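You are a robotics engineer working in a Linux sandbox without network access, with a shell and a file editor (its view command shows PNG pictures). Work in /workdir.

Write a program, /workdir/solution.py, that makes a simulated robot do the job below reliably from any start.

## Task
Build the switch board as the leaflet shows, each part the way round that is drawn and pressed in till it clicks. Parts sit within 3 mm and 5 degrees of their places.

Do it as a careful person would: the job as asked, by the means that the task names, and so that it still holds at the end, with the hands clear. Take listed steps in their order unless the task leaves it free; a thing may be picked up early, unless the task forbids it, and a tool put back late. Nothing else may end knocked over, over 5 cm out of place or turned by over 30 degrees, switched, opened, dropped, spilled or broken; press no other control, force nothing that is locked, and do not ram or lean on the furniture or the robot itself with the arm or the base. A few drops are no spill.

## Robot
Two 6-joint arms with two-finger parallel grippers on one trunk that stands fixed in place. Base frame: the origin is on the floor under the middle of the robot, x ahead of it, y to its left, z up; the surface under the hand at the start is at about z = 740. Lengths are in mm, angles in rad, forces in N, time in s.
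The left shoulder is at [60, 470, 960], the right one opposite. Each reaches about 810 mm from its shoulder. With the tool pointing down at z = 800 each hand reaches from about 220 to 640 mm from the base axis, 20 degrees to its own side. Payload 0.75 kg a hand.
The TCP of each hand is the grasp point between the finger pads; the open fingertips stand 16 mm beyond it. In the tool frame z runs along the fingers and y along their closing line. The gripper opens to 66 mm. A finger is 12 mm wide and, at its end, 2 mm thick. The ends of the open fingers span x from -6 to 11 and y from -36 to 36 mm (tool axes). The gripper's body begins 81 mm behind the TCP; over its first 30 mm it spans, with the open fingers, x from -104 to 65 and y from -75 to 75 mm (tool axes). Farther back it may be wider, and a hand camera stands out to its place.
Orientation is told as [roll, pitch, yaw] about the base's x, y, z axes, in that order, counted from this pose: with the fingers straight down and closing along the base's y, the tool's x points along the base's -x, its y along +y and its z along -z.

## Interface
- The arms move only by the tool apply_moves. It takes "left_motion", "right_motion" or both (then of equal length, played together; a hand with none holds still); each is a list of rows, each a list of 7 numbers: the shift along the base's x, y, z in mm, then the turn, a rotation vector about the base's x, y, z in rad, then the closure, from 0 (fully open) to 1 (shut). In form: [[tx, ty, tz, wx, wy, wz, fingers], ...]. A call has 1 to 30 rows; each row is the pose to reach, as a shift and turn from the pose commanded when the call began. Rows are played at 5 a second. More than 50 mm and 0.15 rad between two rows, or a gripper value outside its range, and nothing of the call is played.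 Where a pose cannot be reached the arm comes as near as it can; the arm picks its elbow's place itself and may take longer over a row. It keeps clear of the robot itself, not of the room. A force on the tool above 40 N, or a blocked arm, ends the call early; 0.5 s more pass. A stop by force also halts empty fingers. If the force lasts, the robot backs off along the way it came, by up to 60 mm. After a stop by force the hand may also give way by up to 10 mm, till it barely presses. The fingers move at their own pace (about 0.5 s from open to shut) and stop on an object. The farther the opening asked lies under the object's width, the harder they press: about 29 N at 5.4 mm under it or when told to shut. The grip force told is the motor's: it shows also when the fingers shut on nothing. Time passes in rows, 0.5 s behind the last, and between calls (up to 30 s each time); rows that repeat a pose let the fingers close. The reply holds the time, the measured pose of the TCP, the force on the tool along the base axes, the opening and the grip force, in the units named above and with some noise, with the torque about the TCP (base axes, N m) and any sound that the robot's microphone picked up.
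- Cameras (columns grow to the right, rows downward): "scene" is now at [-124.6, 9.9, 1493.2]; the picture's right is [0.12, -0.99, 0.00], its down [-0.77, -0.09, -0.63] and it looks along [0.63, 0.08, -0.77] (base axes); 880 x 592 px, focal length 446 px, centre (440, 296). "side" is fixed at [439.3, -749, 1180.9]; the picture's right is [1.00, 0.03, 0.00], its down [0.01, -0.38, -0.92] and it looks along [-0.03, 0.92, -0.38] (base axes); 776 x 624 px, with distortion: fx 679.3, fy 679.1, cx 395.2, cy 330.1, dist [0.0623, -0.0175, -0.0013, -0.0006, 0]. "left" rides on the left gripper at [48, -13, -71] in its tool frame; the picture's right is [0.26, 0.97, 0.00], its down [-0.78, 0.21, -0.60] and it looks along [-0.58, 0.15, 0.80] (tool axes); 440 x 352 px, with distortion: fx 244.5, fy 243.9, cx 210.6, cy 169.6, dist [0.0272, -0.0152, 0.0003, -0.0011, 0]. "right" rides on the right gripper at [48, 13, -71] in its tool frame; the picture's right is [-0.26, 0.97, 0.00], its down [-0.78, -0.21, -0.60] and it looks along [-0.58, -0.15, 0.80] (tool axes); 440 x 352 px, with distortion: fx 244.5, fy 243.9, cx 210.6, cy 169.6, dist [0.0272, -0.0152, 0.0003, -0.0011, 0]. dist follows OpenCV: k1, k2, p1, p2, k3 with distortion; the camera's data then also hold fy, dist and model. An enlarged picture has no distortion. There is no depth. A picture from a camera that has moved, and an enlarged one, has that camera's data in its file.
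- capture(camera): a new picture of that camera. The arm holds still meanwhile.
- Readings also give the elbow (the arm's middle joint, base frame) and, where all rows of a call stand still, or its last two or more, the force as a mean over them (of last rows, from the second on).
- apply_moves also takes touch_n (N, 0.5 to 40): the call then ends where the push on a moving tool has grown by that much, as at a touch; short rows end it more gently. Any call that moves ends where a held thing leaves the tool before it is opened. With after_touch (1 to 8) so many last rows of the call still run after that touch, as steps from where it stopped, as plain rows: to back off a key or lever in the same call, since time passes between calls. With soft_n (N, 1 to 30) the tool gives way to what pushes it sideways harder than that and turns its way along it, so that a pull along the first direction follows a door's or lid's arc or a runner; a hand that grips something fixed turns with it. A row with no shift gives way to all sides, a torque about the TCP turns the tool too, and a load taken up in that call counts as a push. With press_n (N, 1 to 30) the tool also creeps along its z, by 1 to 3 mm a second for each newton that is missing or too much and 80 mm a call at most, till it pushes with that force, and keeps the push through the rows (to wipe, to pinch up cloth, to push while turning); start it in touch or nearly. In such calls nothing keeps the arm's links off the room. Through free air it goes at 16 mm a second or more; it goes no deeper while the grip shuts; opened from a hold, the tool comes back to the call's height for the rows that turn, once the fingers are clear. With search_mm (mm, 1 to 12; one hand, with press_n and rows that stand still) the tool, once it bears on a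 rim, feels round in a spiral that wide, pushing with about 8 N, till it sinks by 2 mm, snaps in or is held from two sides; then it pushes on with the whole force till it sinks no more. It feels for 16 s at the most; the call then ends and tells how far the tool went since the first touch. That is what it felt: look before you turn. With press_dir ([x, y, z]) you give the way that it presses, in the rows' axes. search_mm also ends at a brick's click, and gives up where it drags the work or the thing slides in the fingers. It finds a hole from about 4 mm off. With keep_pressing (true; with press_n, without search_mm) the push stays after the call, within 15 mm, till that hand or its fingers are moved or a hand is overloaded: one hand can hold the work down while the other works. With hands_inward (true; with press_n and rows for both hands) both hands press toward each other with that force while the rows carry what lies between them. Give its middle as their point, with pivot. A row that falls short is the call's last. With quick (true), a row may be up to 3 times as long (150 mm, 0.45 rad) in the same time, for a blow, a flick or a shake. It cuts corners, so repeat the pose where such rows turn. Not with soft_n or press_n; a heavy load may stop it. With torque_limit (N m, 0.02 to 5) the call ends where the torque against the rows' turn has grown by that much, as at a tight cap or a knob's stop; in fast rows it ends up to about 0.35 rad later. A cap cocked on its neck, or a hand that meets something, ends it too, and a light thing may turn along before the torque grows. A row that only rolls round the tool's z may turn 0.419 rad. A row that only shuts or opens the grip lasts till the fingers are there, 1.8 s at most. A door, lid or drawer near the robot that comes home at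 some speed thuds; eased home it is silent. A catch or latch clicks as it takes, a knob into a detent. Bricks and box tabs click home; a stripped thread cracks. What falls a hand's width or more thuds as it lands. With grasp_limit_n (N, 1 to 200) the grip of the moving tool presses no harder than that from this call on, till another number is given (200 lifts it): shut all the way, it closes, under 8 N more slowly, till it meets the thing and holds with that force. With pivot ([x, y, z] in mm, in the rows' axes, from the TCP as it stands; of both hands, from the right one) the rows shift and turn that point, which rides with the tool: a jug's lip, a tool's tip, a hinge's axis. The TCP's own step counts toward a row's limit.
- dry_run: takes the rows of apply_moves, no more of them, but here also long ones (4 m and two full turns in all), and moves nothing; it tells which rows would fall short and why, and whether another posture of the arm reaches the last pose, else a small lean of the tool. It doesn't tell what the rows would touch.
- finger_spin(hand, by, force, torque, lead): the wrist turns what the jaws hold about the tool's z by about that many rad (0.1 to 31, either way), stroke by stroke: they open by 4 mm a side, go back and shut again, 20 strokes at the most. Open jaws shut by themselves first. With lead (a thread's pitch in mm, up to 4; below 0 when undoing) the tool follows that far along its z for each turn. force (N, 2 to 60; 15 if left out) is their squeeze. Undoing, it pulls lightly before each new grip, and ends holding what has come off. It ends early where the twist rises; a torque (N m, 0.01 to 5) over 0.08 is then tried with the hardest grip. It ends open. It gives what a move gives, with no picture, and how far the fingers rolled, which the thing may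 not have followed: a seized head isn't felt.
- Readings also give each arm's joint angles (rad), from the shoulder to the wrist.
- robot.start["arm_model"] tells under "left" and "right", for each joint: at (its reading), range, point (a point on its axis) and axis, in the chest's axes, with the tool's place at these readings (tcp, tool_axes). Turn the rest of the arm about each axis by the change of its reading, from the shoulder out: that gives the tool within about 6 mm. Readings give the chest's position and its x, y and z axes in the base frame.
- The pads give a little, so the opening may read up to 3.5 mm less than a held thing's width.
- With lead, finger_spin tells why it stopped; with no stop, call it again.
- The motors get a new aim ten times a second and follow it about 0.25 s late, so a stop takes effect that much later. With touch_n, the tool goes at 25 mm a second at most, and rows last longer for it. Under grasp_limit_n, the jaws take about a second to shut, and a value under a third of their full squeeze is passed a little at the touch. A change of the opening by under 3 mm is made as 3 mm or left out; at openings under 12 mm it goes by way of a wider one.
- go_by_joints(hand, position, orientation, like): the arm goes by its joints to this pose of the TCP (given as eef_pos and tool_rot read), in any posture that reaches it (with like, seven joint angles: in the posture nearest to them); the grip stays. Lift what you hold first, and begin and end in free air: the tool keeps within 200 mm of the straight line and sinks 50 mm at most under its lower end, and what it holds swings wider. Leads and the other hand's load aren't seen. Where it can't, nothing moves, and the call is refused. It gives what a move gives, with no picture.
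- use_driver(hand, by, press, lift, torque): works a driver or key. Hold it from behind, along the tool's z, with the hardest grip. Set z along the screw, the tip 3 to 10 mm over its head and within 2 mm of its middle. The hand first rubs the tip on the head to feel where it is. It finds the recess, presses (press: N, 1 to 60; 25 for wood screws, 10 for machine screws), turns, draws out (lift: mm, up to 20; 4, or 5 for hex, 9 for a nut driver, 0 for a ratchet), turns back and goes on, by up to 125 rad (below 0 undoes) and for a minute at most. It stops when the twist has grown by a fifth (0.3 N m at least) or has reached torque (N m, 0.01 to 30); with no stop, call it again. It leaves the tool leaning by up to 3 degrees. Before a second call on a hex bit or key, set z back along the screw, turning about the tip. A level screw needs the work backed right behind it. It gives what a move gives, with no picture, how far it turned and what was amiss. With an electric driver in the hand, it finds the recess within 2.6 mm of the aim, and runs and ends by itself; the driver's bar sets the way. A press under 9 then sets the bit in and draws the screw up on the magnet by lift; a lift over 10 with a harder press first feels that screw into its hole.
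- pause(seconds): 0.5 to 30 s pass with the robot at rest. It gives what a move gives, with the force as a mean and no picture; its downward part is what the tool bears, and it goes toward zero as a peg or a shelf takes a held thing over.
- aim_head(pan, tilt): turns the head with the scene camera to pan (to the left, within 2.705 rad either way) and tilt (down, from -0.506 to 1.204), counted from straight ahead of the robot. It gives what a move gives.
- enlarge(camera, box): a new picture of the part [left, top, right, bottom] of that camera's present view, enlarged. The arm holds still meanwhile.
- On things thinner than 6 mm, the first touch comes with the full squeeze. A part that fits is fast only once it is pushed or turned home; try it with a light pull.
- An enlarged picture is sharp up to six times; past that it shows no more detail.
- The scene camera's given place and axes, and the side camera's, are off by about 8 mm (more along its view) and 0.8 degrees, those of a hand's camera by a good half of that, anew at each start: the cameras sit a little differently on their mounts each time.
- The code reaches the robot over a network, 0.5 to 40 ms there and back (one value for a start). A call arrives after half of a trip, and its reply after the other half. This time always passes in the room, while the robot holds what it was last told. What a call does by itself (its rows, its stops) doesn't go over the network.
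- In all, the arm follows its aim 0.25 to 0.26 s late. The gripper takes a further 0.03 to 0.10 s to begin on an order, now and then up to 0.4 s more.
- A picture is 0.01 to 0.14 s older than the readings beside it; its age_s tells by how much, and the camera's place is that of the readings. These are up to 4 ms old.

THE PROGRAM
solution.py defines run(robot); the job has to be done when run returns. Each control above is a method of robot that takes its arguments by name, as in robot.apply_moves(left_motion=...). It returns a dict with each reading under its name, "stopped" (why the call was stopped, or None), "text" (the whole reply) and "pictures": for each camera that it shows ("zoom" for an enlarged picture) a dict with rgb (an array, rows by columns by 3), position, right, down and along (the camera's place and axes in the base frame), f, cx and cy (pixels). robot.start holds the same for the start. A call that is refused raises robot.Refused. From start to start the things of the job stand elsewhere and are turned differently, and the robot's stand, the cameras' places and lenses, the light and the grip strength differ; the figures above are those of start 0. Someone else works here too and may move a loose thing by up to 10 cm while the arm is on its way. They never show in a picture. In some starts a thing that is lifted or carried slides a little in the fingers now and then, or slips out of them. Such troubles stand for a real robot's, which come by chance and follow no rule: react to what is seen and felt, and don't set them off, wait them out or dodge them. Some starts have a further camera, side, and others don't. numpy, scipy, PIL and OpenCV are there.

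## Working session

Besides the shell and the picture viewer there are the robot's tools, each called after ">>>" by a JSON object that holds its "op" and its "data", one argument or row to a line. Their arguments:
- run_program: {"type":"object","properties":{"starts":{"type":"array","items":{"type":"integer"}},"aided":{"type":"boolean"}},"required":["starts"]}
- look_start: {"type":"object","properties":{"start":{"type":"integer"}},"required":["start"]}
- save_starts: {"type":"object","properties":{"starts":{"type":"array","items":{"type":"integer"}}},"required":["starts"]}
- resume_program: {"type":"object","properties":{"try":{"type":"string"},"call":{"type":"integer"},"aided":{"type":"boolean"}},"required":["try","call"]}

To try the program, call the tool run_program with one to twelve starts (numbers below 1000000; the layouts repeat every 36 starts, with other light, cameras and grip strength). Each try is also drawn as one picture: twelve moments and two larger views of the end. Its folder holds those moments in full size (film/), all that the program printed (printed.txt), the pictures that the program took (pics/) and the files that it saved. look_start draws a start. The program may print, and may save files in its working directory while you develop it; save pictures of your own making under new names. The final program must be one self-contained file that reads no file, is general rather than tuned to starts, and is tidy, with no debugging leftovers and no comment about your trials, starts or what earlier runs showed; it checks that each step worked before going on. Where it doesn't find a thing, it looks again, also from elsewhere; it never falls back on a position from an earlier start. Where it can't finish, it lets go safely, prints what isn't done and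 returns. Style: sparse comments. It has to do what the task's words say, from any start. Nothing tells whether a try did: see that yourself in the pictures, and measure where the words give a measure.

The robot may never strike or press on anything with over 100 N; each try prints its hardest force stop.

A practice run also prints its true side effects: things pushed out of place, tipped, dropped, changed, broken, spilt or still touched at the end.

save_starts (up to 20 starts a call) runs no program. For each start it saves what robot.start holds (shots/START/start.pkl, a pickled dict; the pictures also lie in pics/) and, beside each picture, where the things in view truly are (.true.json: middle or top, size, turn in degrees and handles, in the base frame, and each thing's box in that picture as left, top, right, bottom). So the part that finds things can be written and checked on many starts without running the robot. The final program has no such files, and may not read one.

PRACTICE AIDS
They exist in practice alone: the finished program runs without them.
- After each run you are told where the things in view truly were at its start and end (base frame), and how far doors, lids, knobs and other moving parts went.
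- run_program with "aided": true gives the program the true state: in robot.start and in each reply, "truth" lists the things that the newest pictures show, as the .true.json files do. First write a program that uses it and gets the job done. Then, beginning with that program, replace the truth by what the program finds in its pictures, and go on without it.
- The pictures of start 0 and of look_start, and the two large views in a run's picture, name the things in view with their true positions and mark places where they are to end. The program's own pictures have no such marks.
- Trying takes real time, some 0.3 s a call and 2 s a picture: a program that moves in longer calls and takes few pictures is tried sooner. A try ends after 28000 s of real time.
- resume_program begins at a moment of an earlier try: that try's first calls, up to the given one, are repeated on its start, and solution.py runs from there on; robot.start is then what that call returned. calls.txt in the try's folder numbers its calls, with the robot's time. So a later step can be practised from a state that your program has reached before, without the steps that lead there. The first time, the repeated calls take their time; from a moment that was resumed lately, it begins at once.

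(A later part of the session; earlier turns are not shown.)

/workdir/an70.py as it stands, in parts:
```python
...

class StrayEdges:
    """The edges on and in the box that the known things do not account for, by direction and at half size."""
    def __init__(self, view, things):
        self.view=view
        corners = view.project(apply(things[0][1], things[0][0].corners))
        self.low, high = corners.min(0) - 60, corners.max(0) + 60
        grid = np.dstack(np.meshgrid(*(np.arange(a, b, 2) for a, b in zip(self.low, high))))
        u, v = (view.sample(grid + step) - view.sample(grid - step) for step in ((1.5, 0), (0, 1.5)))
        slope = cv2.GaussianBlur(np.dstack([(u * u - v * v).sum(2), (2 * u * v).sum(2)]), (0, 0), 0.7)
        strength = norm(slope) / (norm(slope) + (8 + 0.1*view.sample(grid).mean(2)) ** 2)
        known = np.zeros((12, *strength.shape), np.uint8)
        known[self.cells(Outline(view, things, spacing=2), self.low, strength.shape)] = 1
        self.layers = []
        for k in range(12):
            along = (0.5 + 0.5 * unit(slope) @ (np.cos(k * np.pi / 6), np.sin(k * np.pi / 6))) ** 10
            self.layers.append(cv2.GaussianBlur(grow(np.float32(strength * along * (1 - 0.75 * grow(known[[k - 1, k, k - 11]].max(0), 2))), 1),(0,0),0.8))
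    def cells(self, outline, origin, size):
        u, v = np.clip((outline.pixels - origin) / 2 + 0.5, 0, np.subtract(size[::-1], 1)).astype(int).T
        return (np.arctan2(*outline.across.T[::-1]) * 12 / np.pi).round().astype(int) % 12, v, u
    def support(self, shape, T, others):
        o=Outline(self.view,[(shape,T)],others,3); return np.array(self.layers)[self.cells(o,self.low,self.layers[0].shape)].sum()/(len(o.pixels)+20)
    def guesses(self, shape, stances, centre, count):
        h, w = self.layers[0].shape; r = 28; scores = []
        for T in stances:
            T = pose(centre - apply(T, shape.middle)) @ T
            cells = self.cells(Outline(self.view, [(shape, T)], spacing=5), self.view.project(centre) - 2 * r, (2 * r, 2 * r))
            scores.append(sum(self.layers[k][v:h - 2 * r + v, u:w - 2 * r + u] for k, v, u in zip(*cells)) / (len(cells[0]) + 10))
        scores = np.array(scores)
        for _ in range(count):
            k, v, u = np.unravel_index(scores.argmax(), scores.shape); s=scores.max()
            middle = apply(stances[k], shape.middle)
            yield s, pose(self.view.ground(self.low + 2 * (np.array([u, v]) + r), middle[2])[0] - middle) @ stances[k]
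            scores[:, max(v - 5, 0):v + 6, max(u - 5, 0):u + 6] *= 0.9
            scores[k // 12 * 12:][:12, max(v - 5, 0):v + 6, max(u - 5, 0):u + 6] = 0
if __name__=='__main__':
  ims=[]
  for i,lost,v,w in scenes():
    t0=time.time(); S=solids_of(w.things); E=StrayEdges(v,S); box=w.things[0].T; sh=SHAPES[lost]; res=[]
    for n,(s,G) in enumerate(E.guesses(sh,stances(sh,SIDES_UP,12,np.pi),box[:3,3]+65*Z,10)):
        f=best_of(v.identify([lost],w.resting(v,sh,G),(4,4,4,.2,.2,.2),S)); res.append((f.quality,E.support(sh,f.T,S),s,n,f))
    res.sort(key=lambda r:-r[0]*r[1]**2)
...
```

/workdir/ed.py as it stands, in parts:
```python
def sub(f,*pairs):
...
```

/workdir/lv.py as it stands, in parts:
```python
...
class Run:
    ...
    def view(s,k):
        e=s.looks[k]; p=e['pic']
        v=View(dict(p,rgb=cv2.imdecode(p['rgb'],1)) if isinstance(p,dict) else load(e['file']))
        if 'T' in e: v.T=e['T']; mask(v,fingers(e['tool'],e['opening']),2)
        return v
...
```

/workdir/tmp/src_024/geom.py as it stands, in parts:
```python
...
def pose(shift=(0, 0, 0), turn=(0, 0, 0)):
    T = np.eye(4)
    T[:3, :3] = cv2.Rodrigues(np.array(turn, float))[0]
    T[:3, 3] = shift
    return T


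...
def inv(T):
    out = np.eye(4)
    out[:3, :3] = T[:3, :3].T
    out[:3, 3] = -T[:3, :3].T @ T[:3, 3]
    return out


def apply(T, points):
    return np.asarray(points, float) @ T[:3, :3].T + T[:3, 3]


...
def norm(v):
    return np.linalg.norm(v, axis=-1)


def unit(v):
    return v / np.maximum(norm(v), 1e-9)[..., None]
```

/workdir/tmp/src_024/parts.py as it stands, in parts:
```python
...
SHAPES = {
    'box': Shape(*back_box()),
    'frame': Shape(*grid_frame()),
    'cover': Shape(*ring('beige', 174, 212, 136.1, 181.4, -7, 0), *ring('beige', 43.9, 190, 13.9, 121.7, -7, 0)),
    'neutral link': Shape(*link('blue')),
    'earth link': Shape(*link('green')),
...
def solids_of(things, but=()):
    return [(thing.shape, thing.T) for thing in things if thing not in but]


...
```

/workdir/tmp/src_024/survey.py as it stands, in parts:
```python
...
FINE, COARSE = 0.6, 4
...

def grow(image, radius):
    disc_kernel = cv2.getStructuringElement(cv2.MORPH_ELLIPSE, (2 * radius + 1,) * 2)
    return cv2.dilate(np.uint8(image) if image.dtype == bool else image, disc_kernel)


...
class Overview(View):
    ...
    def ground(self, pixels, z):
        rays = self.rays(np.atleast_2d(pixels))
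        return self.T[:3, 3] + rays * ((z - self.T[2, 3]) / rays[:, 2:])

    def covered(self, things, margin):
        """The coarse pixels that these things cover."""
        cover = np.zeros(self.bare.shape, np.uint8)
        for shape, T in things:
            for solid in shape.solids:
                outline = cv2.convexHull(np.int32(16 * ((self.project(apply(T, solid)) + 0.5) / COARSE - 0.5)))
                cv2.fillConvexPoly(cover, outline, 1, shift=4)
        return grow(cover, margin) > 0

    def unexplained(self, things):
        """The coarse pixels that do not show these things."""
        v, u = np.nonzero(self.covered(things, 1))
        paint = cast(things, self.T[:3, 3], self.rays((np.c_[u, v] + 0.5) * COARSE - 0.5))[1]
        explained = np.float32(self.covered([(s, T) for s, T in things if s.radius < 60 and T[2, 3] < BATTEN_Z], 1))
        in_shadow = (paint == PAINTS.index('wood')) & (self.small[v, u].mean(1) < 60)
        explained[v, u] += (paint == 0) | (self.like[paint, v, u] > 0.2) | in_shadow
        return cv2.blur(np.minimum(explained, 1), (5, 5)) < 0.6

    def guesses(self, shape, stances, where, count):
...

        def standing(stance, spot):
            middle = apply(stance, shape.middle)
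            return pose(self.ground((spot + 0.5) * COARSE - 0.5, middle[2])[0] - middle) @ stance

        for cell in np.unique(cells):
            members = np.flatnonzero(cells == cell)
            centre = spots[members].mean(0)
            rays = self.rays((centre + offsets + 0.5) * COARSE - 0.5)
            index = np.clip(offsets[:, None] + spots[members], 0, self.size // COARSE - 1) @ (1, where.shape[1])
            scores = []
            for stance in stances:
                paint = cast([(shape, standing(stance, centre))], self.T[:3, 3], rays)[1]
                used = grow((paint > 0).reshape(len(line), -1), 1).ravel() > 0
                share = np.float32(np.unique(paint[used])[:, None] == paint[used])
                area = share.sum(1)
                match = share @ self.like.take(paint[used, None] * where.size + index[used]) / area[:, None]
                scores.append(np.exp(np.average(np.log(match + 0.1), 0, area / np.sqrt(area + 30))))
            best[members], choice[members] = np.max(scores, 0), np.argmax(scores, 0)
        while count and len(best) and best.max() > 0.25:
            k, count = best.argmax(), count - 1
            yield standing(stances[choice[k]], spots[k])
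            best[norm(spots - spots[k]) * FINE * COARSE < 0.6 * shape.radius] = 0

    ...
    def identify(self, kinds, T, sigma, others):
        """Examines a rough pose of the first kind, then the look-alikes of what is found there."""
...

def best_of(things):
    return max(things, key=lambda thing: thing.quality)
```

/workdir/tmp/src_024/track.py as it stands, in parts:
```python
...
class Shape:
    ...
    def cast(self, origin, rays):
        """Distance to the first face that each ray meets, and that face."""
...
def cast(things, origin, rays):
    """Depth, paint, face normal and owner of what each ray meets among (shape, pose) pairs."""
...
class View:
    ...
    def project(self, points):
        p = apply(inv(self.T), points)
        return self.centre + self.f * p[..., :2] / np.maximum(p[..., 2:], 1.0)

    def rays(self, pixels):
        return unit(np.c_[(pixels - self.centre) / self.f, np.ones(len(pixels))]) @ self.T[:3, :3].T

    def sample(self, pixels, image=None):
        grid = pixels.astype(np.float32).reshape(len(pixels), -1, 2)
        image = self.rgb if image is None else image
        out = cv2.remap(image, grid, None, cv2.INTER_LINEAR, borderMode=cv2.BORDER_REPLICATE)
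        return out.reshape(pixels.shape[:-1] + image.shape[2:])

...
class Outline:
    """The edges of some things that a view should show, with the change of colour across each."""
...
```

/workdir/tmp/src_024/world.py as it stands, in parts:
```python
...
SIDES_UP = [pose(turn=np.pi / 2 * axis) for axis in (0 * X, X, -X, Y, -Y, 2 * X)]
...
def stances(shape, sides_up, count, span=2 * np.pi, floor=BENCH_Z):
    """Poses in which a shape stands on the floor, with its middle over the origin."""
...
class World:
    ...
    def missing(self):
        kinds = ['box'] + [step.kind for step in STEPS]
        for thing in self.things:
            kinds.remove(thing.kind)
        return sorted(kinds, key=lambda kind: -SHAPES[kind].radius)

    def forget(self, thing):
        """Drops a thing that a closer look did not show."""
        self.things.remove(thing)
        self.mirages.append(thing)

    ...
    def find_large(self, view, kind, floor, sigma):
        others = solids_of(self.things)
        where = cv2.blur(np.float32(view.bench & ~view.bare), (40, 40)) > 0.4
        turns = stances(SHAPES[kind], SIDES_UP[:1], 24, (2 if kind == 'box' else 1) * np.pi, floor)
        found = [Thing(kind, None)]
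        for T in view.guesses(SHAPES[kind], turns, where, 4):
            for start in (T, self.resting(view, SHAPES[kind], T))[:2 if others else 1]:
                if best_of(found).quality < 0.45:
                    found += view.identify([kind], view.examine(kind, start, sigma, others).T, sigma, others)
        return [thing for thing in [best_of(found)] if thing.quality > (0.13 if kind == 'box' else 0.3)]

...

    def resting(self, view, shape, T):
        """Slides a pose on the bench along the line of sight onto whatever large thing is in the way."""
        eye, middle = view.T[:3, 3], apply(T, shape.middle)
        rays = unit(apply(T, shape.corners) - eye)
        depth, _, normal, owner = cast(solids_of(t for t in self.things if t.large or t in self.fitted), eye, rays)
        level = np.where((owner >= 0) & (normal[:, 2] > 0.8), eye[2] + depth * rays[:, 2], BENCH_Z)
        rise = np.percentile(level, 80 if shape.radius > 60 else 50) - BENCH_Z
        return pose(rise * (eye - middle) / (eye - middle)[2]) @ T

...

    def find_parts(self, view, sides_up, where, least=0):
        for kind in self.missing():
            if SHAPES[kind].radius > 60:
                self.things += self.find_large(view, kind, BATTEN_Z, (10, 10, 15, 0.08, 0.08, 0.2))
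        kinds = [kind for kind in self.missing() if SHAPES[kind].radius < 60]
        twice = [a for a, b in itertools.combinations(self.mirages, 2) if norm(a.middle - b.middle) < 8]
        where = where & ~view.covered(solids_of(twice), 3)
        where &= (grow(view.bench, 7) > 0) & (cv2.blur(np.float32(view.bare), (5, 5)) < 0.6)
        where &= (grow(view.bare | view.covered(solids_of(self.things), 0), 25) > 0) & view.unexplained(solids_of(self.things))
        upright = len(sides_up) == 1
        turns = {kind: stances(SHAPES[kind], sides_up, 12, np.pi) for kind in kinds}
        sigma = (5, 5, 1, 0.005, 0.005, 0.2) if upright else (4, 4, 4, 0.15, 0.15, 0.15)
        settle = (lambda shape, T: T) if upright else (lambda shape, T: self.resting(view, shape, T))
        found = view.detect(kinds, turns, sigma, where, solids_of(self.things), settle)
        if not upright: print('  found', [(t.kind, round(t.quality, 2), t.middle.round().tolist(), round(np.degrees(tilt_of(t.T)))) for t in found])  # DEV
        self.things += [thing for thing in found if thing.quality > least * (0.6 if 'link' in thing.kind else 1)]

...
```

```bash
cd /workdir && cat an67.py an69.py ed.py mk.sh build.py; cat src/track.py
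```

```text
from lv import *
def scene(R,k,lost):
    e=R.looks[k]; n=e['notes'].get('world') or e['notes']['around']; m=8 if 'world' in e['notes'] else 4
    tiles=[load(R.looks[j]['file']) for j in range(k-m+1,k+1)]
    v=Overview(tiles,n['correction'] if m==8 else n['tool']@n['mount']@inv(View(tiles[0]).told))
    w=World()
    for a,T,f in n['things']:
        if f or a!=lost:
            w.things.append(Thing(a,T))
            if f: w.fitted.append(w.things[-1])
    return v,w,n
if __name__=='__main__':
  R=Run('024_start55'); ims=[]
  for k in (136,148):
    v,w,n=scene(R,k,'knob'); S=solids_of(w.things); sh=SHAPES['knob']
    T=w.things[0].T@STEPS[17].place@pose((24,-4,0)); th=v.examine('knob',T,(4,4,4,.15,.15,.15),S); print('true fit',round(th.quality,2),deg(twist(inv(T)@th.T)),round(v.colour_match(sh,th.T,S),2))
    c=np.int32(v.project(th.middle)/4); un=v.unexplained(S); print('unexplained',un[c[1],c[0]],un[c[1]-3:c[1]+4,c[0]-3:c[0]+4].mean())
    where=np.zeros_like(un); where[c[1]-6:c[1]+7,c[0]-6:c[0]+7]=1
    for G in v.guesses(sh,stances(sh,SIDES_UP,12,np.pi),where,3):
        S2=w.resting(v,sh,G); f=best_of(v.identify(['knob'],S2,(4,4,4,.15,.15,.15),S)); print(' guess',deg(twist(G)),deg(twist(S2))[:3],round(f.quality,2))
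    a=np.uint8(v.small); b=a.copy(); b[un&v.covered(S,0)]=(255,0,0)
    ims+=[cv2.resize(x[c[1]-60:c[1]+60,c[0]-60:c[0]+60],None,fx=2.5,fy=2.5) for x in (a,b)]
  montage(ims,4,'tmp/m.png')
from an67 import *
import io,contextlib
cases=pickle.load(open('tmp/cases.pkl','rb')); runs={}; ims=[]; out=''
extra=[('024_start55',148,'knob'),('024_start55',144,'knob')]
for i,(name,k,lost) in enumerate(cases+extra):
    if i in (6,10): continue
    R=runs.setdefault(name,None) or Run(name); runs={name:R}
    v,w,n=scene(R,k,lost); before=len(w.things); box=w.things[0].T
    for a,T,f in n['things']:
        if a==lost and not f and norm((T-box)[:2,3])>130 and abs(T[2,3]-740)<1: w.things.append(Thing(a,T)); before+=1
    t0=time.time()
    with contextlib.redirect_stdout(io.StringIO()): w.find_parts(v,SIDES_UP,v.covered(solids_of(w.things[:1]),12))
    new=w.things[before:]; out+=f'{i} {lost[:6]} '+str([(round(float(t.quality),2),(t.middle-box[:3,3]).round().astype(int).tolist()) for t in new])+f' {time.time()-t0:.0f}s; '
    im=draw(v,solids_of(new),solids_of(w.things[:before]),1) if new else np.uint8(v.rgb)
    c=np.int32(v.project(box[:3,3]+40*Z)); im=cv2.resize(im[max(c[1]-220,0):c[1]+200,c[0]-230:c[0]+230],(230,210),interpolation=cv2.INTER_AREA)
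    cv2.putText(im,f'{i}',(3,14),0,.5,(255,255,0),1); ims.append(im)
print(out); montage(ims,6,'tmp/m.png')
def sub(f,*pairs):
    f=f if '.' in f else f'/workdir/src/{f}.py'
    s=open(f).read()
    for a,b in zip(pairs[::2],pairs[1::2]):
        if isinstance(a,tuple):
            assert s.count(a[0])==1,(f,a[0],s.count(a[0]))
            i=s.index(a[0]); j=s.index(a[1],i+1); s=s[:i]+b+s[j:]
        else:
            assert s.count(a)==1,(f,a,s.count(a))
            s=s.replace(a,b)
    open(f,'w').write(s)
python3 build.py geom track parts kin arm survey world plan job
import sys,re
out=''
for n in sys.argv[1:]:
    t=open(f'/workdir/src/{n}.py').read()
    t=re.sub(r'^from \w+ import \*\n','',t,flags=re.M)
    out+=t.strip('\n')+'\n\n\n'
open('/workdir/solution.py','w').write(out.rstrip('\n')+'\n')
from geom import *


# ---------------------------------------------------------------- shapes

PAINT = {
    'bench': (105, 135, 115), 'white': (240, 245, 233), 'black': (40, 44, 42), 'slate': (68, 72, 72),
    'grey': (168, 178, 176), 'steel': (135, 142, 145), 'knob': (100, 108, 112), 'beige': (235, 222, 168),
    'blue': (48, 80, 160), 'green': (48, 135, 64), 'brass': (160, 135, 50), 'red': (215, 80, 78),
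    'orange': (225, 150, 62), 'wood': (122, 80, 54), 'pine': (132, 98, 60), 'mark': (62, 64, 63),
}
PAINTS = list(PAINT)
COLOURS = np.array(list(PAINT.values()), float)
Solid = collections.namedtuple('Solid', 'paint corners rounding', defaults=[0.0])


def block(paint, length, width, z0, z1, x=0.0, y=0.0, rounding=0.0):
    corners = itertools.product((x - length / 2, x + length / 2), (y - width / 2, y + width / 2), (z0, z1))
    return Solid(paint, np.array(list(corners)), rounding)


def disc(paint, diameter, z0, z1, x=0.0, y=0.0, sides=12, top=None):
    a = np.arange(sides) * 2 * np.pi / sides
    outward = np.c_[np.cos(a), np.sin(a)] / (1 + np.cos(np.pi / sides))
    rings = [np.c_[(x, y) + d * outward, np.full(sides, z)] for d, z in ((diameter, z0), (top or diameter, z1))]
    return Solid(paint, np.vstack(rings))


class Shape:
    """A rigid thing made of painted convex solids."""

    def __init__(self, *solids):
        planes, paints, first, edges = [], [], [], []
        for paint, corners, rounding in solids:
            hull = ConvexHull(corners)
            faces, face_of = np.unique(hull.equations.round(5) + 0.0, axis=0, return_inverse=True)
            first.append(len(planes))
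            planes += list(faces)
            paints += [PAINTS.index(paint)] * len(faces)
            for i, k in itertools.product(range(len(face_of)), range(3)):
                sides = face_of[[i, hull.neighbors[i, k]]]
                if sides[0] < sides[1]:
                    edges.append([*corners[np.delete(hull.simplices[i], k)], *(rounding * faces[sides, :3])])
        self.planes, self.paints, self.first = np.array(planes), np.array(paints), np.array(first)
        self.edges = np.array(edges)
        self.solids = [solid.corners for solid in solids]
        self.corners = np.vstack(self.solids)
        self.low, self.high = self.corners.min(0), self.corners.max(0)
        self.middle, self.radius = (self.low + self.high) / 2, norm(self.high - self.low) / 2

    def tracing(self, *solids):
        """The same shape, to be fitted by the edges of these solids alone."""
        shape = copy.copy(self)
        shape.edges = Shape(*solids).edges
        return shape

    def edge_points(self, eye, pixel, spacing):
        """Points along the crisp edges, their directions, and the shift to where each edge shows if it is rounded."""
        step = pixel * spacing
        counts = np.diff(np.r_[0, np.cumsum(norm(self.edges[:, 1] - self.edges[:, 0])) / step].round()).astype(int)
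        which = np.repeat(np.arange(len(counts)), counts)
        share = (np.arange(len(which)) - (np.cumsum(counts) - counts)[which] + 0.5) / counts[which]
        a, b, m, n = self.edges[which].transpose(1, 0, 2)
        points = a + share[:, None] * (b - a)
        facing_m, facing_n = (((eye - points) * normal).sum(1, keepdims=True) for normal in (m, n))
        bulge = np.where(facing_m * facing_n < 0, m * abs(facing_n) + n * abs(facing_m), m + n)
        crisp = (np.minimum(facing_m, facing_n)[:, 0] < 0) | (norm(m) < 2.5 * pixel)
        return np.array([points, unit(b - a), norm(m)[:, None] * unit(bulge) - m - n])[:, crisp]

    def cast(self, origin, rays):
        """Distance to the first face that each ray meets, and that face."""
        slope = rays @ self.planes[:, :3].T + 1e-12
        t = -(self.planes[:, :3] @ origin + self.planes[:, 3]) / slope
        entering = np.where(slope < 0, t, -1e9)
        enter = np.maximum.reduceat(entering, self.first, axis=1)
        leave = np.minimum.reduceat(np.where(slope > 0, t, 1e9), self.first, axis=1)
        depth = np.where((enter < leave) & (enter > 0), enter, 1e9).min(1)
        return depth, np.abs(entering - depth[:, None]).argmin(1)

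    def distance(self, points):
        """Lower bound of the distance from the surface, negative inside."""
        d = points @ self.planes[:, :3].T + self.planes[:, 3]
        return np.maximum.reduceat(d, self.first, axis=1).min(1)


def cast(things, origin, rays):
    """Depth, paint, face normal and owner of what each ray meets among (shape, pose) pairs."""
    depth = (BENCH_Z - origin[2]) / np.minimum(rays[:, 2], -1e-3)
    depth, paint, owner = depth + 30, np.zeros(len(rays), int), np.full(len(rays), -1)
    normal = np.tile(Z, (len(rays), 1))
    for k, (shape, T) in enumerate(things):
        centre = apply(T, shape.middle) - origin
        near = np.flatnonzero(centre @ centre - np.maximum(rays @ centre, 0) ** 2 < shape.radius ** 2)
        if len(near):
            d, face = shape.cast(apply(inv(T), origin), rays[near] @ T[:3, :3])
            hit = d < depth[near]
            near, face = near[hit], face[hit]
            depth[near], paint[near], owner[near] = d[hit], shape.paints[face], k
            normal[near] = shape.planes[face, :3] @ T[:3, :3].T
    return depth, paint, normal, owner


def shaded(paint, normal):
    return COLOURS[paint] * (0.64 + 0.36 * np.maximum(normal[:, 2:], 0))


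# ---------------------------------------------------------------- fitting shapes to pictures

class View:
    """A picture without distortion, and the pose of its camera."""

    def __init__(self, picture, blur=0.7):
        self.rgb = cv2.GaussianBlur(picture['rgb'].astype(np.float32), (0, 0), blur)
        self.f = picture['f']
        self.centre = np.array([picture['cx'], picture['cy']]) - 0.5
        self.size = np.array(self.rgb.shape[1::-1])
        self.told = np.eye(4)
        axes = np.c_[picture['right'], picture['down'], picture['along']]
        self.told[:3] = np.c_[Rotation.from_matrix(axes).as_matrix(), picture['position']]
        self.T = self.told
        self.hidden = np.zeros(self.rgb.shape[:2], np.uint8)

    def project(self, points):
        p = apply(inv(self.T), points)
        return self.centre + self.f * p[..., :2] / np.maximum(p[..., 2:], 1.0)

    def rays(self, pixels):
        return unit(np.c_[(pixels - self.centre) / self.f, np.ones(len(pixels))]) @ self.T[:3, :3].T

    def sample(self, pixels, image=None):
        grid = pixels.astype(np.float32).reshape(len(pixels), -1, 2)
        image = self.rgb if image is None else image
        out = cv2.remap(image, grid, None, cv2.INTER_LINEAR, borderMode=cv2.BORDER_REPLICATE)
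        return out.reshape(pixels.shape[:-1] + image.shape[2:])

    def shows(self, pixels, border=3):
        inside = ((pixels > border) & (pixels < self.size - 1 - border)).all(-1)
        column, row = np.moveaxis(np.clip(pixels.round().astype(int), 0, self.size - 1), -1, 0)
        return inside & (self.hidden[row, column] == 0)


class Outline:
    """The edges of some things that a view should show, with the change of colour across each."""

    def __init__(self, view, things, others=(), spacing=4.0):
        self.view = view
        origin = view.T[:3, 3]
        parts = []
        for shape, T in things:
            eye = apply(inv(T), origin)
            p, d, shift = shape.edge_points(eye, norm(shape.middle - eye) / view.f, spacing)
            parts.append([apply(T, p), d @ T[:3, :3].T, apply(T, p + shift)])
        sharp, along, points = np.concatenate(parts, axis=1)
        keep = view.shows(view.project(sharp)) & (norm(np.cross(along, unit(sharp - origin))) > 0.3)
        scene = list(things) + list(others)
        keep[keep] = cast(scene, origin, unit(sharp[keep] - origin))[0] > norm(sharp[keep] - origin) - 0.3
        sharp, along, points = sharp[keep], along[keep], points[keep]
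        pixels = view.project(sharp)
        across = unit(view.project(sharp + 0.1 * along) - pixels)[:, ::-1] * (1, -1)
        (depth0, paint0, normal0, _), (depth1, paint1, normal1, _) = (
            cast(scene, origin, view.rays(pixels + side * across)) for side in (-1.5, 1.5))
        step = shaded(paint1, normal1) - shaded(paint0, normal0)
        keep = (paint0 != paint1) | (norm(normal1 - normal0) > 0.6) | (np.abs(depth1 - depth0) > 25)
        self.points, self.across, self.step = points[keep], across[keep], step[keep]
        self.pixels = view.project(self.points)

    def strength(self, slope):
        """How well colour slopes, given per edge point, agree with the expected change."""
        expected = np.einsum('nkc,nc->nk', slope, unit(self.step).astype(np.float32))
        doubt = np.clip(1.2 - norm(self.step) / 90, 0.0, 0.8)[:, None]
        return np.maximum(expected, doubt * norm(slope))

    def best_shifts(self, reach, count):
        """The shifts in the picture, up to reach pixels, at which the edges match best."""
        stride = max(1.0, reach / 14)
        image = cv2.GaussianBlur(self.view.rgb, (0, 0), 0.6 * stride)
        line = np.arange(-np.ceil(reach / stride), np.ceil(reach / stride) + 1) * stride
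        shifts = np.stack(np.meshgrid(line, line), -1).reshape(-1, 2)
        at, half = self.pixels[:, None] + shifts, stride * self.across[:, None]
        s = self.strength(self.view.sample(at + half, image) - self.view.sample(at - half, image))
        score = (s / (s + 30)).mean(0) * (1 - 0.15 * (norm(shifts) / reach) ** 2)
        grid = score.reshape(len(line), -1)
        peaks = np.flatnonzero(grid >= cv2.dilate(grid, np.ones((3, 3))))
        return shifts[peaks[np.argsort(-score[peaks])[:count]]]

    def find(self, reach):
        """Offsets and weights of the three best edges across each point."""
        line = np.arange(-np.ceil(reach) - 2, np.ceil(reach) + 3)
        at = self.pixels[:, None] + line[:, None] * self.across[:, None]
        side = self.across[:, None, ::-1] * (1, -1)
        profile = sum(self.view.sample(at + k * side) for k in (-1, 0, 1)) / 3
        s = self.strength(profile[:, 2:] - profile[:, :-2])
        before, middle, after = s[:, :-2], s[:, 1:-1], s[:, 2:]
        peak = (middle > before) & (middle >= after) & (middle > 4)
        offset = line[2:-2] + 0.5 * (after - before) / np.maximum(2 * middle - before - after, 1e-3) * peak
        weight = peak * middle ** 2 / (middle ** 2 + (9 + 0.12 * norm(self.step)[:, None]) ** 2)
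        best = np.argsort(-weight, axis=1)[:, :3]
        return np.take_along_axis(offset, best, 1), np.take_along_axis(weight, best, 1)


def placed(T, things):
    return [(shape, T @ local) for shape, local in things]


class Fit:
    """Pose of a rigid group of things that best matches the edges in the views.

    sigma says how far (mm, rad) the pose may lie from the prior, along the prior's own axes."""

    def __init__(self, views, things, prior, sigma, others=(), start=None, reaches=(6, 3, 2), spacing=4.0):
        self.T = prior if start is None else start
        self.score, self.count = 0.0, 0
        stiffness = np.diag(1 / np.square(sigma))
        self.cov = np.linalg.inv(stiffness)
        for reach in reaches:
            outlines = [Outline(view, placed(self.T, things), others, spacing) for view in views]
            found = [(o, apply(inv(self.T), o.points), *o.find(reach)) for o in outlines if len(o.points) > 5]
            if not found:
                self.score, self.count = 0.0, 0
                return
            for width in np.geomspace(reach * 0.7, max(0.6, reach * 0.2), 5):
                J, miss, weight = (np.concatenate(x) for x in zip(*(self.terms(*f, width) for f in found)))
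                H = (J.T * weight) @ J / width ** 2 + stiffness
                step = np.linalg.solve(H, (J.T * weight) @ miss / width ** 2 - stiffness @ twist(inv(prior) @ self.T))
                self.T = self.T @ pose(step[:3], step[3:])
            self.score, self.count, self.cov = weight.mean(), len(weight), np.linalg.inv(H)

    def terms(self, outline, local, offsets, weights, width):
        view = outline.view
        C = inv(view.T) @ self.T
        p = apply(C, local)
        pixels = view.centre + view.f * p[:, :2] / p[:, 2:]
        miss = offsets - ((pixels - outline.pixels) * outline.across).sum(1)[:, None]
        weights = weights * np.exp(-0.5 * (miss / width) ** 2)
        slope = np.c_[outline.across, -(outline.across * p[:, :2]).sum(1) / p[:, 2]] * view.f / p[:, 2:] @ C[:3, :3]
        mean = (miss * weights).sum(1) / (weights.sum(1) + 1e-9)
        return np.c_[slope, np.cross(local, slope)], mean, weights.max(1)


def search(view, things, prior, sigma, reach, others=(), count=4):
    """The best fit in one view when the things may show up to reach pixels from where they are expected."""
    outline = Outline(view, placed(prior, things), others, spacing=6)
    starts = [prior]
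    if len(outline.points) > 10:
        depth = np.median(apply(inv(view.T), outline.points)[:, 2])
        starts = [pose(view.T[:3, :2] @ shift * depth / view.f) @ prior for shift in outline.best_shifts(reach, count)]
    reaches = (12, 7, 4, 2) if reach > 20 else (6, 3, 2)
    return max((Fit([view], things, prior, sigma, others, start, reaches) for start in starts), key=lambda f: f.score)


def refined(view, shape, T, pivot, doubts, others):
    """Pose and score of a thing under the least doubt about the pivot's pose that no greater one clearly beats."""
    best, local = None, inv(pivot) @ T
    for sigma, reach in doubts:
        fit = search(view, [(shape, local)], pivot, sigma, reach * view.f / norm((pivot - view.T)[:3, 3]), others, 3)
        if not best or fit.score * min(1, fit.count / (best.count + 1)) > best.score + 0.11:
            best = fit
    return best.T @ local, best.score


def mask(view, things, margin=4):
    """Leaves the part of a view that these things cover out of all fits."""
    u, v = np.meshgrid(np.arange(0, view.size[0], 4) + 1.5, np.arange(0, view.size[1], 4) + 1.5)
    covered = cast(things, view.T[:3, 3], view.rays(np.c_[u.ravel(), v.ravel()]))[3].reshape(u.shape) >= 0
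    covered = cv2.resize(covered.astype(np.uint8), None, fx=4, fy=4, interpolation=cv2.INTER_NEAREST)
    view.hidden = cv2.dilate(covered, np.ones((2 * margin + 1,) * 2))[:view.size[1], :view.size[0]]
```

```bash
cd /workdir && export OMP_NUM_THREADS=1 OPENBLAS_NUM_THREADS=1 && python3 - <<'E'
from ed import sub
sub('world','def resting(self, view, shape, T):','def resting(self, view, shape, T, share):',
"np.percentile(level, 80 if shape.radius > 60 else 50)","np.percentile(level, share)",
"self.resting(view, SHAPES[kind], T))","self.resting(view, SHAPES[kind], T, 80))",
"self.resting(view, shape, T))","self.resting(view, shape, T, 50))")
sub('an70.py','w.resting(v,sh,G)','w.resting(v,sh,G,80)')
E
head -12 lv.py; python3 an70.py
```

```text
from bundle import *
from job import *
import glob,time
np.set_printoptions(precision=1)
class Run:
    def __init__(s,name):
        s.L=pickle.load(open(f'runs/{name}/log.pkl','rb')); files=sorted(glob.glob(f'runs/{name}/pics/*_zoom.png'),key=lambda f:int(f.split('/')[-1].split('_')[0]))
        s.looks=[e for e in s.L if 'pic' in e]
        if len(files)!=len(s.looks): print('pics',len(files),'looks',len(s.looks))
        for k,(e,f) in enumerate(zip(s.looks,files)): e['file']=f
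        for k,e in enumerate(s.looks): e['k']=k
        for e in s.L:
0 fuse b q0.57 e0.55 g0.49 #7 [ 40 -59  70] | q0.33 e0.48 g0.55 #1 [ 42 -59  71] 4s
1 fuse b q0.11 e0.46 g0.53 #3 [14 -2 84] | q0.07 e0.52 g0.56 #0 [26 32 82] 3s
2 knob q0.53 e0.57 g0.60 #0 [-46   0  76] | q0.35 e0.53 g0.49 #2 [-48  -1  78] 2s
3 fuse b q0.06 e0.36 g0.38 #5 [-99   6  78] | q0.05 e0.35 g0.38 #4 [-97  -6  75] 3s
4 regula q0.37 e0.47 g0.39 #0 [-39  41  76] | q0.37 e0.48 g0.26 #6 [-38  41  76] 5s
5 fuse c q0.00 e0.00 g0.42 #0 [-56 -14  10] | q0.00 e0.00 g0.42 #1 [-57   3  10] 1s
7 knob q0.52 e0.63 g0.61 #0 [-40 -46  66] | q0.52 e0.63 g0.31 #9 [-39 -46  64] 2s
8 fuse b q0.05 e0.37 g0.37 #2 [-95 -11  72] | q0.05 e0.35 g0.36 #5 [-97   2  75] 3s
9 fuse c q0.30 e0.59 g0.50 #1 [-6 22 72] | q0.31 e0.55 g0.41 #4 [-17  20  83] 2s
11 regula q0.08 e0.24 g0.24 #8 [-78  -6  72] | q0.06 e0.25 g0.25 #4 [-89  -7  73] 5s
12 switch q0.16 e0.47 g0.46 #6 [ 47 -38  78] | q0.14 e0.44 g0.57 #0 [ 53 -37  71] 3s
13 switch q0.50 e0.41 g0.38 #9 [ 38 -36  72] | q0.10 e0.43 g0.44 #2 [ 56 -36  80] 2s
14 neon q0.71 e0.68 g0.52 #2 [ 47 -82  64] | q0.63 e0.63 g0.51 #3 [ 45 -82  66] 4s
15 earth  q0.34 e0.62 g0.52 #0 [-38 -16  21] | q0.19 e0.46 g0.43 #8 [-49 -18  17] 2s
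16 fuse c q0.35 e0.37 g0.41 #5 [ 37 -57  78] | q0.08 e0.40 g0.45 #0 [ 28 -17  77] 2s
17 knob q0.28 e0.54 g0.59 #0 [-19  -6  74] | q0.19 e0.54 g0.48 #1 [-19  -6  74] 3s
18 knob q0.32 e0.48 g0.52 #0 [-19  -5  73] | q0.19 e0.42 g0.42 #3 [-19  -5  72] 3s
19 knob q0.29 e0.47 g0.48 #0 [-19  -6  74] | q0.21 e0.46 g0.39 #1 [-20  -6  75] 4s
```

View /workdir/tmp/m.png

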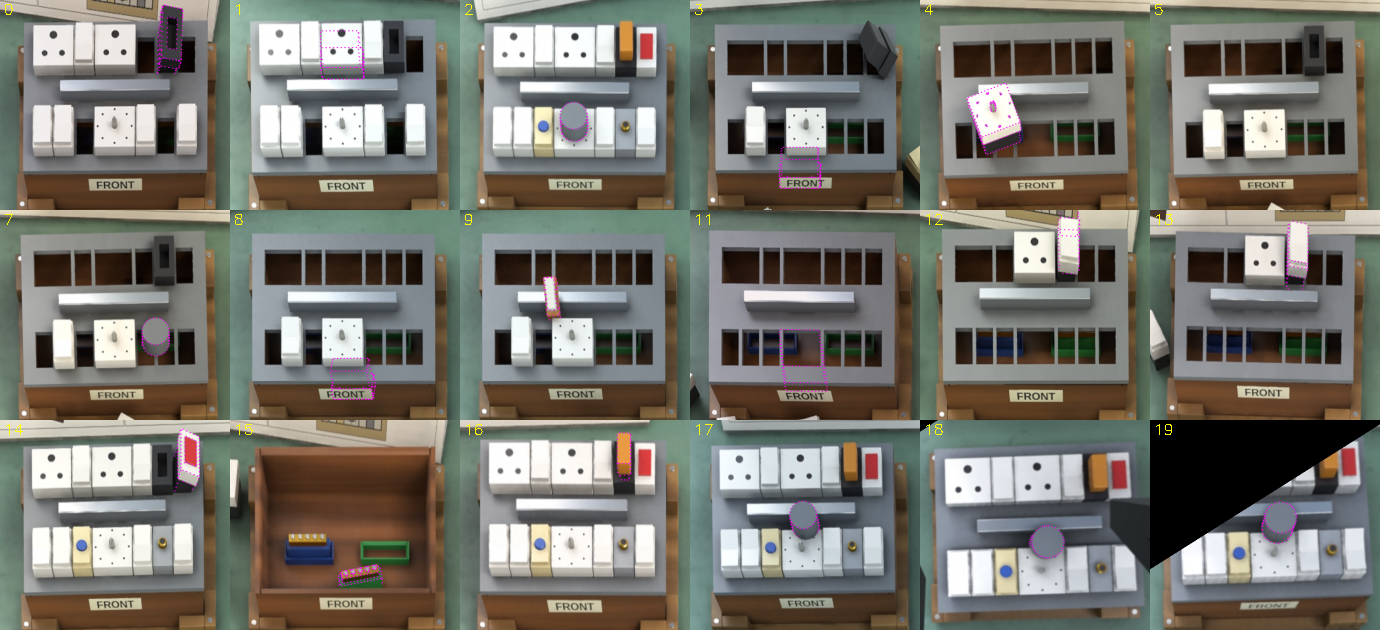

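```bash
cd /workdir && export OMP_NUM_THREADS=1 OPENBLAS_NUM_THREADS=1 && python3 - <<'E'
from ed import sub
sub('survey','''def best_of(things):''','''class StrayEdges:
    """The edges on and in the box that the known things do not account for, by direction and at half size."""

    def __init__(self, view, things):
        corners = view.project(apply(things[0][1], things[0][0].corners))
        self.view, self.origin = view, corners.min(0) - 60
        grid = np.dstack(np.meshgrid(*(np.arange(a, b, 2) for a, b in zip(self.origin, corners.max(0) + 60))))
        u, v = (view.sample(grid + step) - view.sample(grid - step) for step in ((1.5, 0), (0, 1.5)))
        slope = cv2.GaussianBlur(np.dstack([(u * u - v * v).sum(2), (2 * u * v).sum(2)]), (0, 0), 0.7)
        strength = norm(slope) / (norm(slope) + (8 + 0.1 * view.sample(grid).mean(2)) ** 2)
        known = np.zeros((12, *strength.shape), np.uint8)
        known[self.cells(Outline(view, things, spacing=2), self.origin, strength.shape)] = 1
        self.layers = np.zeros(known.shape, np.float32)
        for k, angle in enumerate(np.arange(12) * np.pi / 6):
            along = (0.5 + 0.5 * unit(slope) @ (np.cos(angle), np.sin(angle))) ** 10
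            stray = strength * along * (1 - 0.75 * grow(known[[k - 1, k, k - 11]].max(0), 2))
            self.layers[k] = cv2.GaussianBlur(grow(np.float32(stray), 1), (0, 0), 0.8)

    @staticmethod
    def cells(outline, origin, size):
        u, v = np.clip((outline.pixels - origin) / 2 + 0.5, 0, np.subtract(size[::-1], 1)).astype(int).T
        return (np.arctan2(*outline.across.T[::-1]) * 12 / np.pi).round().astype(int) % 12, v, u

    def support(self, thing, others):
        """The share of a thing's outline that runs along stray edges."""
        outline = Outline(self.view, solids_of([thing]), others, 3)
        return self.layers[self.cells(outline, self.origin, self.layers.shape[1:])].sum() / (len(outline.pixels) + 20)

    def guesses(self, shape, stances, centre, count):
        """The poses, among the stances (12 turns for each side up) shifted over the box, whose edges match best."""
        (height, width), half, scores = self.layers.shape[1:], 28, []
        for T in stances:
            outline = Outline(self.view, [(shape, pose(centre - apply(T, shape.middle)) @ T)], spacing=5)
            cells = self.cells(outline, self.view.project(centre) - 2 * half, (2 * half,) * 2)
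            score = np.zeros((height - 2 * half, width - 2 * half), np.float32)
            for k, v, u in zip(*cells):
                score += self.layers[k, v:v + score.shape[0], u:u + score.shape[1]]
            scores.append(score / (len(outline.pixels) + 10))
        scores = np.array(scores)
        for _ in range(count if scores.max() > 0.2 else 0):
            k, v, u = np.unravel_index(scores.argmax(), scores.shape)
            yield self.view.standing(shape, stances[k], self.origin + 2 * np.add((u, v), half))
            near = scores[:, max(v - 5, 0):v + 6, max(u - 5, 0):u + 6]
            near *= 0.9
            near[k // 12 * 12:][:12] = 0


def best_of(things):''',
'''    def covered(self, things, margin):''','''    def standing(self, shape, stance, pixel):
        """A stance shifted over the bench so that its middle shows at a pixel."""
        middle = apply(stance, shape.middle)
        return pose(self.ground(pixel, middle[2])[0] - middle) @ stance

    def covered(self, things, margin):''',
'''
        def standing(stance, spot):
            middle = apply(stance, shape.middle)
            return pose(self.ground((spot + 0.5) * COARSE - 0.5, middle[2])[0] - middle) @ stance

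''','',
"paint = cast([(shape, standing(stance, centre))], self.T[:3, 3], rays)[1]","T = self.standing(shape, stance, fine(centre))\n                paint = cast([(shape, T)], self.T[:3, 3], rays)[1]",
"yield standing(stances[choice[k]], spots[k])","yield self.standing(shape, stances[choice[k]], fine(spots[k]))",
"self.rays((centre + offsets + 0.5) * COARSE - 0.5)","self.rays(fine(centre + offsets))",
"self.rays((np.c_[u, v] + 0.5) * COARSE - 0.5)","self.rays(fine(np.c_[u, v]))",
'''def grow(image, radius):''','''def fine(coarse_pixels):
    return (coarse_pixels + 0.5) * COARSE - 0.5


def grow(image, radius):''')
sub('world','''    def find_parts(self''','''    def find_on_board(self, view):
        """Looks for the missing small parts anywhere on and in the box."""
        for kind in dict.fromkeys(kind for kind in self.missing() if SHAPES[kind].radius < 60):
            shape, others, found = SHAPES[kind], solids_of(self.things), []
            edges = StrayEdges(view, others)
            for T in edges.guesses(shape, stances(shape, SIDES_UP, 12, np.pi), self.things[0].T[:3, 3] + 65 * Z, 10):
                found += view.identify([kind], self.resting(view, shape, T, 80), (4, 4, 4, 0.2, 0.2, 0.2), others)
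            found = [thing for thing in found if thing.quality > 0.24 and self.on_board(thing)]
            self.things += sorted(found, key=lambda thing: thing.quality * edges.support(thing, others) ** 2)[-1:]

    def find_parts(self''',
'''    def forget(self, thing):''','''    def on_board(self, thing):
        return (abs(apply(inv(self.things[0].T), thing.middle)[:2]) < (88, 107)).all()

    def forget(self, thing):''')
E
grep -n "upright" src/*.py | grep -v "^src/x" ; sed -n 1,200p src/parts.py
```

```text
src/job.py:70:        unsure = [thing for thing in large if thing.handled or not thing.upright]
src/job.py:126:        if score < (0.2 if not thing.upright else 0.5 if thing.large else 0.25):
src/job.py:186:        self.refit(view, thing, [ON_BATTENS if thing.large else ON_BENCH if thing.upright else ANYHOW])
src/job.py:356:        for thing in sorted(self.world.spare(step.kind), key=lambda thing: (thing.upright, carry_of(thing, False).cost)):
src/job.py:360:                if not thing.upright: print(' lies', deg(twist(thing.T)))  # DEV
src/job.py:403:        if any(norm((thing.middle - box.middle)[:2]) < 115 and not thing.upright for thing in self.world.loose):
src/parts.py:91:    def upright(self):
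src/plan.py:126:        taking = hold_costs(arms, terrain, starts, options, 0 if thing.upright else 0.65 * lean)
src/plan.py:156:        return self.start if self.thing.upright or np.isinf(np.min(costs)) else places[costs.argmin()]
src/world.py:189:        upright = len(sides_up) == 1
src/world.py:191:        sigma = (5, 5, 1, 0.005, 0.005, 0.2) if upright else (4, 4, 4, 0.15, 0.15, 0.15)
src/world.py:192:        settle = (lambda shape, T: T) if upright else (lambda shape, T: self.resting(view, shape, T, 50))
src/world.py:194:        if not upright: print('  found', [(t.kind, round(t.quality, 2), t.middle.round().tolist(), round(np.degrees(tilt_of(t.T)))) for t in found])  # DEV
from track import *


# ---------------------------------------------------------------- the kit
# Axes of every part as it sits in the board: x to the back, y to the left, z up.

def ring(paint, length, width, hole_length, hole_width, z0, z1, x=0.0, y=0.0):
    ends = [block(paint, (length - hole_length) / 2, width, z0, z1, x + s * (length + hole_length) / 4, y)
            for s in (-1, 1)]
    sides = [block(paint, length, (width - hole_width) / 2, z0, z1, x, y + s * (width + hole_width) / 4)
             for s in (-1, 1)]
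    return ends + sides


def body(width):
    return block('black', 39.2, width, 1, 17.7)


def module(paint, slots=1):
    return [block(paint, 44.45, PITCH * slots - 0.7, 17.45, 28.45, rounding=0.75), body(PITCH * slots - 4.3)]


def rocker(paint):
    profile = ((0, 27), (0, 29.4), (19.95, 32), (20.55, 27))
    return module(paint) + [Solid(paint, np.array([(s * x, y, z) for x, z in profile for y in (-9, 9)])) for s in (-1, 1)]


def link(paint):
    screws = [disc('grey', 5, 21, 22.8, 0, 8.5 * k) for k in range(-2, 3)]
    return [block(paint, 14, 50, -0.2, 14.9, rounding=1.2), block('brass', 8.8, 43.8, 14.9, 21, rounding=0.3)] + screws


def regulator():
    dots = [disc('mark', 2.4, 27, 28.6, 18.5 * np.cos(a), 18.5 * np.sin(a), sides=6) for a in np.arange(8) * np.pi / 4]
    return module('white', 2) + dots + [disc('grey', 6, 28, 34.5), disc('grey', 6, 34.5, 38.5, top=2.6)]


def grid_frame():
    solids = ring('steel', 166, 204, 129.8, 176.2, -4, 0)
    solids += [block('steel', 50.2, 204, -4, 0), block('grey', 11.4, 119.5, 0, 11.7)]
    for x, ribs in ((ROW, (2, 1, -1, -2, -3)), (-ROW, (3, 2, 1, -1, -2, -3))):
        solids += [block('steel', 41, 3.8, -4, 0, x, k * PITCH) for k in ribs]
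    return solids


def back_box():
    solids = ring('wood', 166, 204, 152.3, 190.3, 9.6, 51.7) + [block('wood', 166, 204, 5, 9.6), block('pine', 194, 232, 0, 5)]
    for paint, y in (('blue', 45), ('green', -45)):
        solids += ring(paint, 21.3, 57.4, 15, 51, 9.6, 16.4, 0, y)
    for sx, sy in itertools.product((-1, 1), repeat=2):
        solids += [block('pine', 44, 13, 5, 21, sx * 74.5, sy * 109), block('pine', 13, 44, 5, 21, sx * 90, sy * 93.5)]
    return solids


ROW, PITCH = 45.0, 22.5
PIN_HOLES = [disc('mark', 8.5, 27, 28.6, 11.1)] + [disc('mark', 6.2, 27, 28.6, -8.9, y) for y in (-9.5, 9.5)]
SHAPES = {
    'box': Shape(*back_box()),
    'frame': Shape(*grid_frame()),
    'cover': Shape(*ring('beige', 174, 212, 136.1, 181.4, -7, 0), *ring('beige', 43.9, 190, 13.9, 121.7, -7, 0)),
    'neutral link': Shape(*link('blue')),
    'earth link': Shape(*link('green')),
    'outlet': Shape(*module('white', 2), *PIN_HOLES),
    'regulator': Shape(*regulator()),
    'switch': Shape(*rocker('white')),
    'bell push': Shape(*rocker('beige'), disc('blue', 12, 28, 31.5)),
    'neon': Shape(*module('white'), block('red', 27.9, 13.8, 27, 29.9, rounding=0.4)),
    'aerial outlet': Shape(*module('grey'), disc('brass', 9.55, 28, 32.9), disc('mark', 6, 32, 33.7)),
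    'fuse base': Shape(*ring('slate', 44.45, 21.8, 26.4, 10.4, 17.45, 28.5), body(18.2)),
    'fuse carrier': Shape(block('orange', 32, 14, 7.35, 19.3, rounding=1.5), block('grey', 25.9, 9.8, 0.7, 8)),
    'knob': Shape(disc('knob', 30, 0, 14, sides=24, top=29.3), disc('mark', 7, -0.1, 1)),
}
TELLTALES = {
    'outlet': SHAPES['outlet'].tracing(*PIN_HOLES),
    'regulator': SHAPES['regulator'].tracing(body(40.7)),
    'frame': SHAPES['frame'].tracing(block('steel', 41, 3.8, -4, 0, -ROW, -3 * PITCH)),
}
FAMILIES = [{'outlet', 'regulator'}, {'switch', 'neon', 'aerial outlet', 'bell push'}]


class Thing:
    def __init__(self, kind, T):
        self.kind, self.shape, self.T = kind, SHAPES[kind], T
        self.large, self.quality, self.handled = self.shape.radius > 60, 0.0, False

    @property
    def middle(self):
        return apply(self.T, self.shape.middle)

    @property
    def upright(self):
        """Whether it stands on the bench the way up that it sits in the board."""
        return tilt_of(self.T) < 0.1 and self.T[2, 3] < (BATTEN_Z + 10 if self.large else BENCH_Z + 3)

    def distance(self, point):
        return self.shape.distance(apply(inv(self.T), [point]))[0]


def solids_of(things, but=()):
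    return [(thing.shape, thing.T) for thing in things if thing not in but]


def look_alikes(kind):
    """Turns of a part that only small details tell apart."""
    quarters = {'outlet': (0, 1, 2, 3), 'regulator': (0, 1), 'frame': (0, 2)}.get(kind, (0,))
    return [flat(0, 0, 0, k * np.pi / 2) for k in quarters]


def telltale_score(view, kind, T, others):
    """How well the details show that tell a part's way round."""
    marks = [(TELLTALES[kind], np.eye(4))]
    return Fit([view], marks, T, np.repeat([0.02, 0.0002], 3), others, reaches=(3,), spacing=2).score


def symmetries(kind):
    count = {'outlet': 1, 'frame': 1, 'knob': 24}.get(kind, 2)
    return [flat(0, 0, 0, k * 2 * np.pi / count) for k in range(count)]


class Step:
    """A place in the board. Entry and release are the heights over it at which the part engages and is let go."""

    def __init__(self, stage, kind, x, y, z, entry, release):
        self.stage, self.kind, self.place, self.entry, self.release = stage, kind, flat(x, y, z), entry, release
        self.thing, self.has_clicked = None, False
        self.tries, self.setbacks, self.failed_grips, self.presses = 0, 0, (), ()


FRAME_Z = 55.7


def slot(stage, kind, row, column):
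    return Step(stage, kind, row * ROW, column * PITCH, FRAME_Z - 17.4, 17.4, 12)


BACK, FRONT = 1, -1
STEPS = [
    Step(2, 'neutral link', 0, 45, 9.6, 6.8, 2), Step(2, 'earth link', 0, -45, 9.6, 6.8, 2),
    Step(3, 'frame', 0, 0, FRAME_Z, 7, 2),
    slot(4, 'outlet', BACK, 0), slot(4, 'outlet', BACK, 3), slot(4, 'regulator', FRONT, 0),
    slot(5, 'switch', BACK, 1.5), slot(5, 'switch', BACK, -1.5), slot(5, 'switch', FRONT, 2.5),
    slot(5, 'switch', FRONT, 3.5), slot(5, 'switch', FRONT, -1.5), slot(5, 'switch', FRONT, -3.5),
    slot(6, 'fuse base', BACK, -2.5), slot(6, 'neon', BACK, -3.5),
    slot(6, 'aerial outlet', FRONT, -2.5), slot(6, 'bell push', FRONT, 1.5),
    Step(7, 'fuse carrier', ROW, -2.5 * PITCH, FRAME_Z + 3.7, 7.3, 3), Step(7, 'knob', -ROW, 0, FRAME_Z + 11.2, 8, 3),
    Step(8, 'cover', 0, 0, FRAME_Z + 7, 11.7, 12),
]


# ---------------------------------------------------------------- the gripper

TIP, CAMERA = np.array([3.4, 0.0, 16.2]), np.array([48.0, 0.0, -71.0])


def finger(side, length, opening=0.0):
    return Solid('black', np.array([TIP + (x, side * (opening / 2 + y), -d) for d in (0, length)
                                    for x in (5.05 + 0.199 * d, -5.05 - 0.35 * d) for y in (0.098 * d, 1.42 + 0.454 * d)]))


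FINGERS = {side: Shape(finger(side, 70)) for side in (-1, 1)}


def fingers(tool, opening):
    return [(shape, tool @ pose(side * opening / 2 * Y)) for side, shape in FINGERS.items()]


def finger_points(opening):
    depths = np.r_[0:24:3, 24:70:7]
    return np.array([TIP + (x, side * (opening / 2 + y), -d) for side in (-1, 1) for d in depths
                     for x in (5.05 + 0.199 * d, 0, -5.05 - 0.35 * d) for y in (0.098 * d, 1.42 + 0.454 * d)])


def lattice(low, high):
    return np.array(list(itertools.product(*(np.linspace(a, b, int((b - a) / 17) + 2) for a, b in zip(low, high)))))


HAND_POINTS = np.vstack([lattice(low, high) for low, high in (
    ((-27, -75, -100), (15, 75, -83)), ((30, -21, -80), (54, 21, -66)), ((50, -21, -92), (65, 21, -79)),
    ((-105, -26, -110), (-60, 26, -94)), ((-117, -26, -130), (-102, 26, -114)), ((-30, -33, -230), (30, 33, -180)))])


def hand(tip, heading, tilt):
    """Tool pose with the fingertips at a point, pointing down but for a tilt toward the heading."""
    return flat(*tip, heading) @ pose(turn=(np.pi - tilt) * Y) @ pose(-TIP)
```

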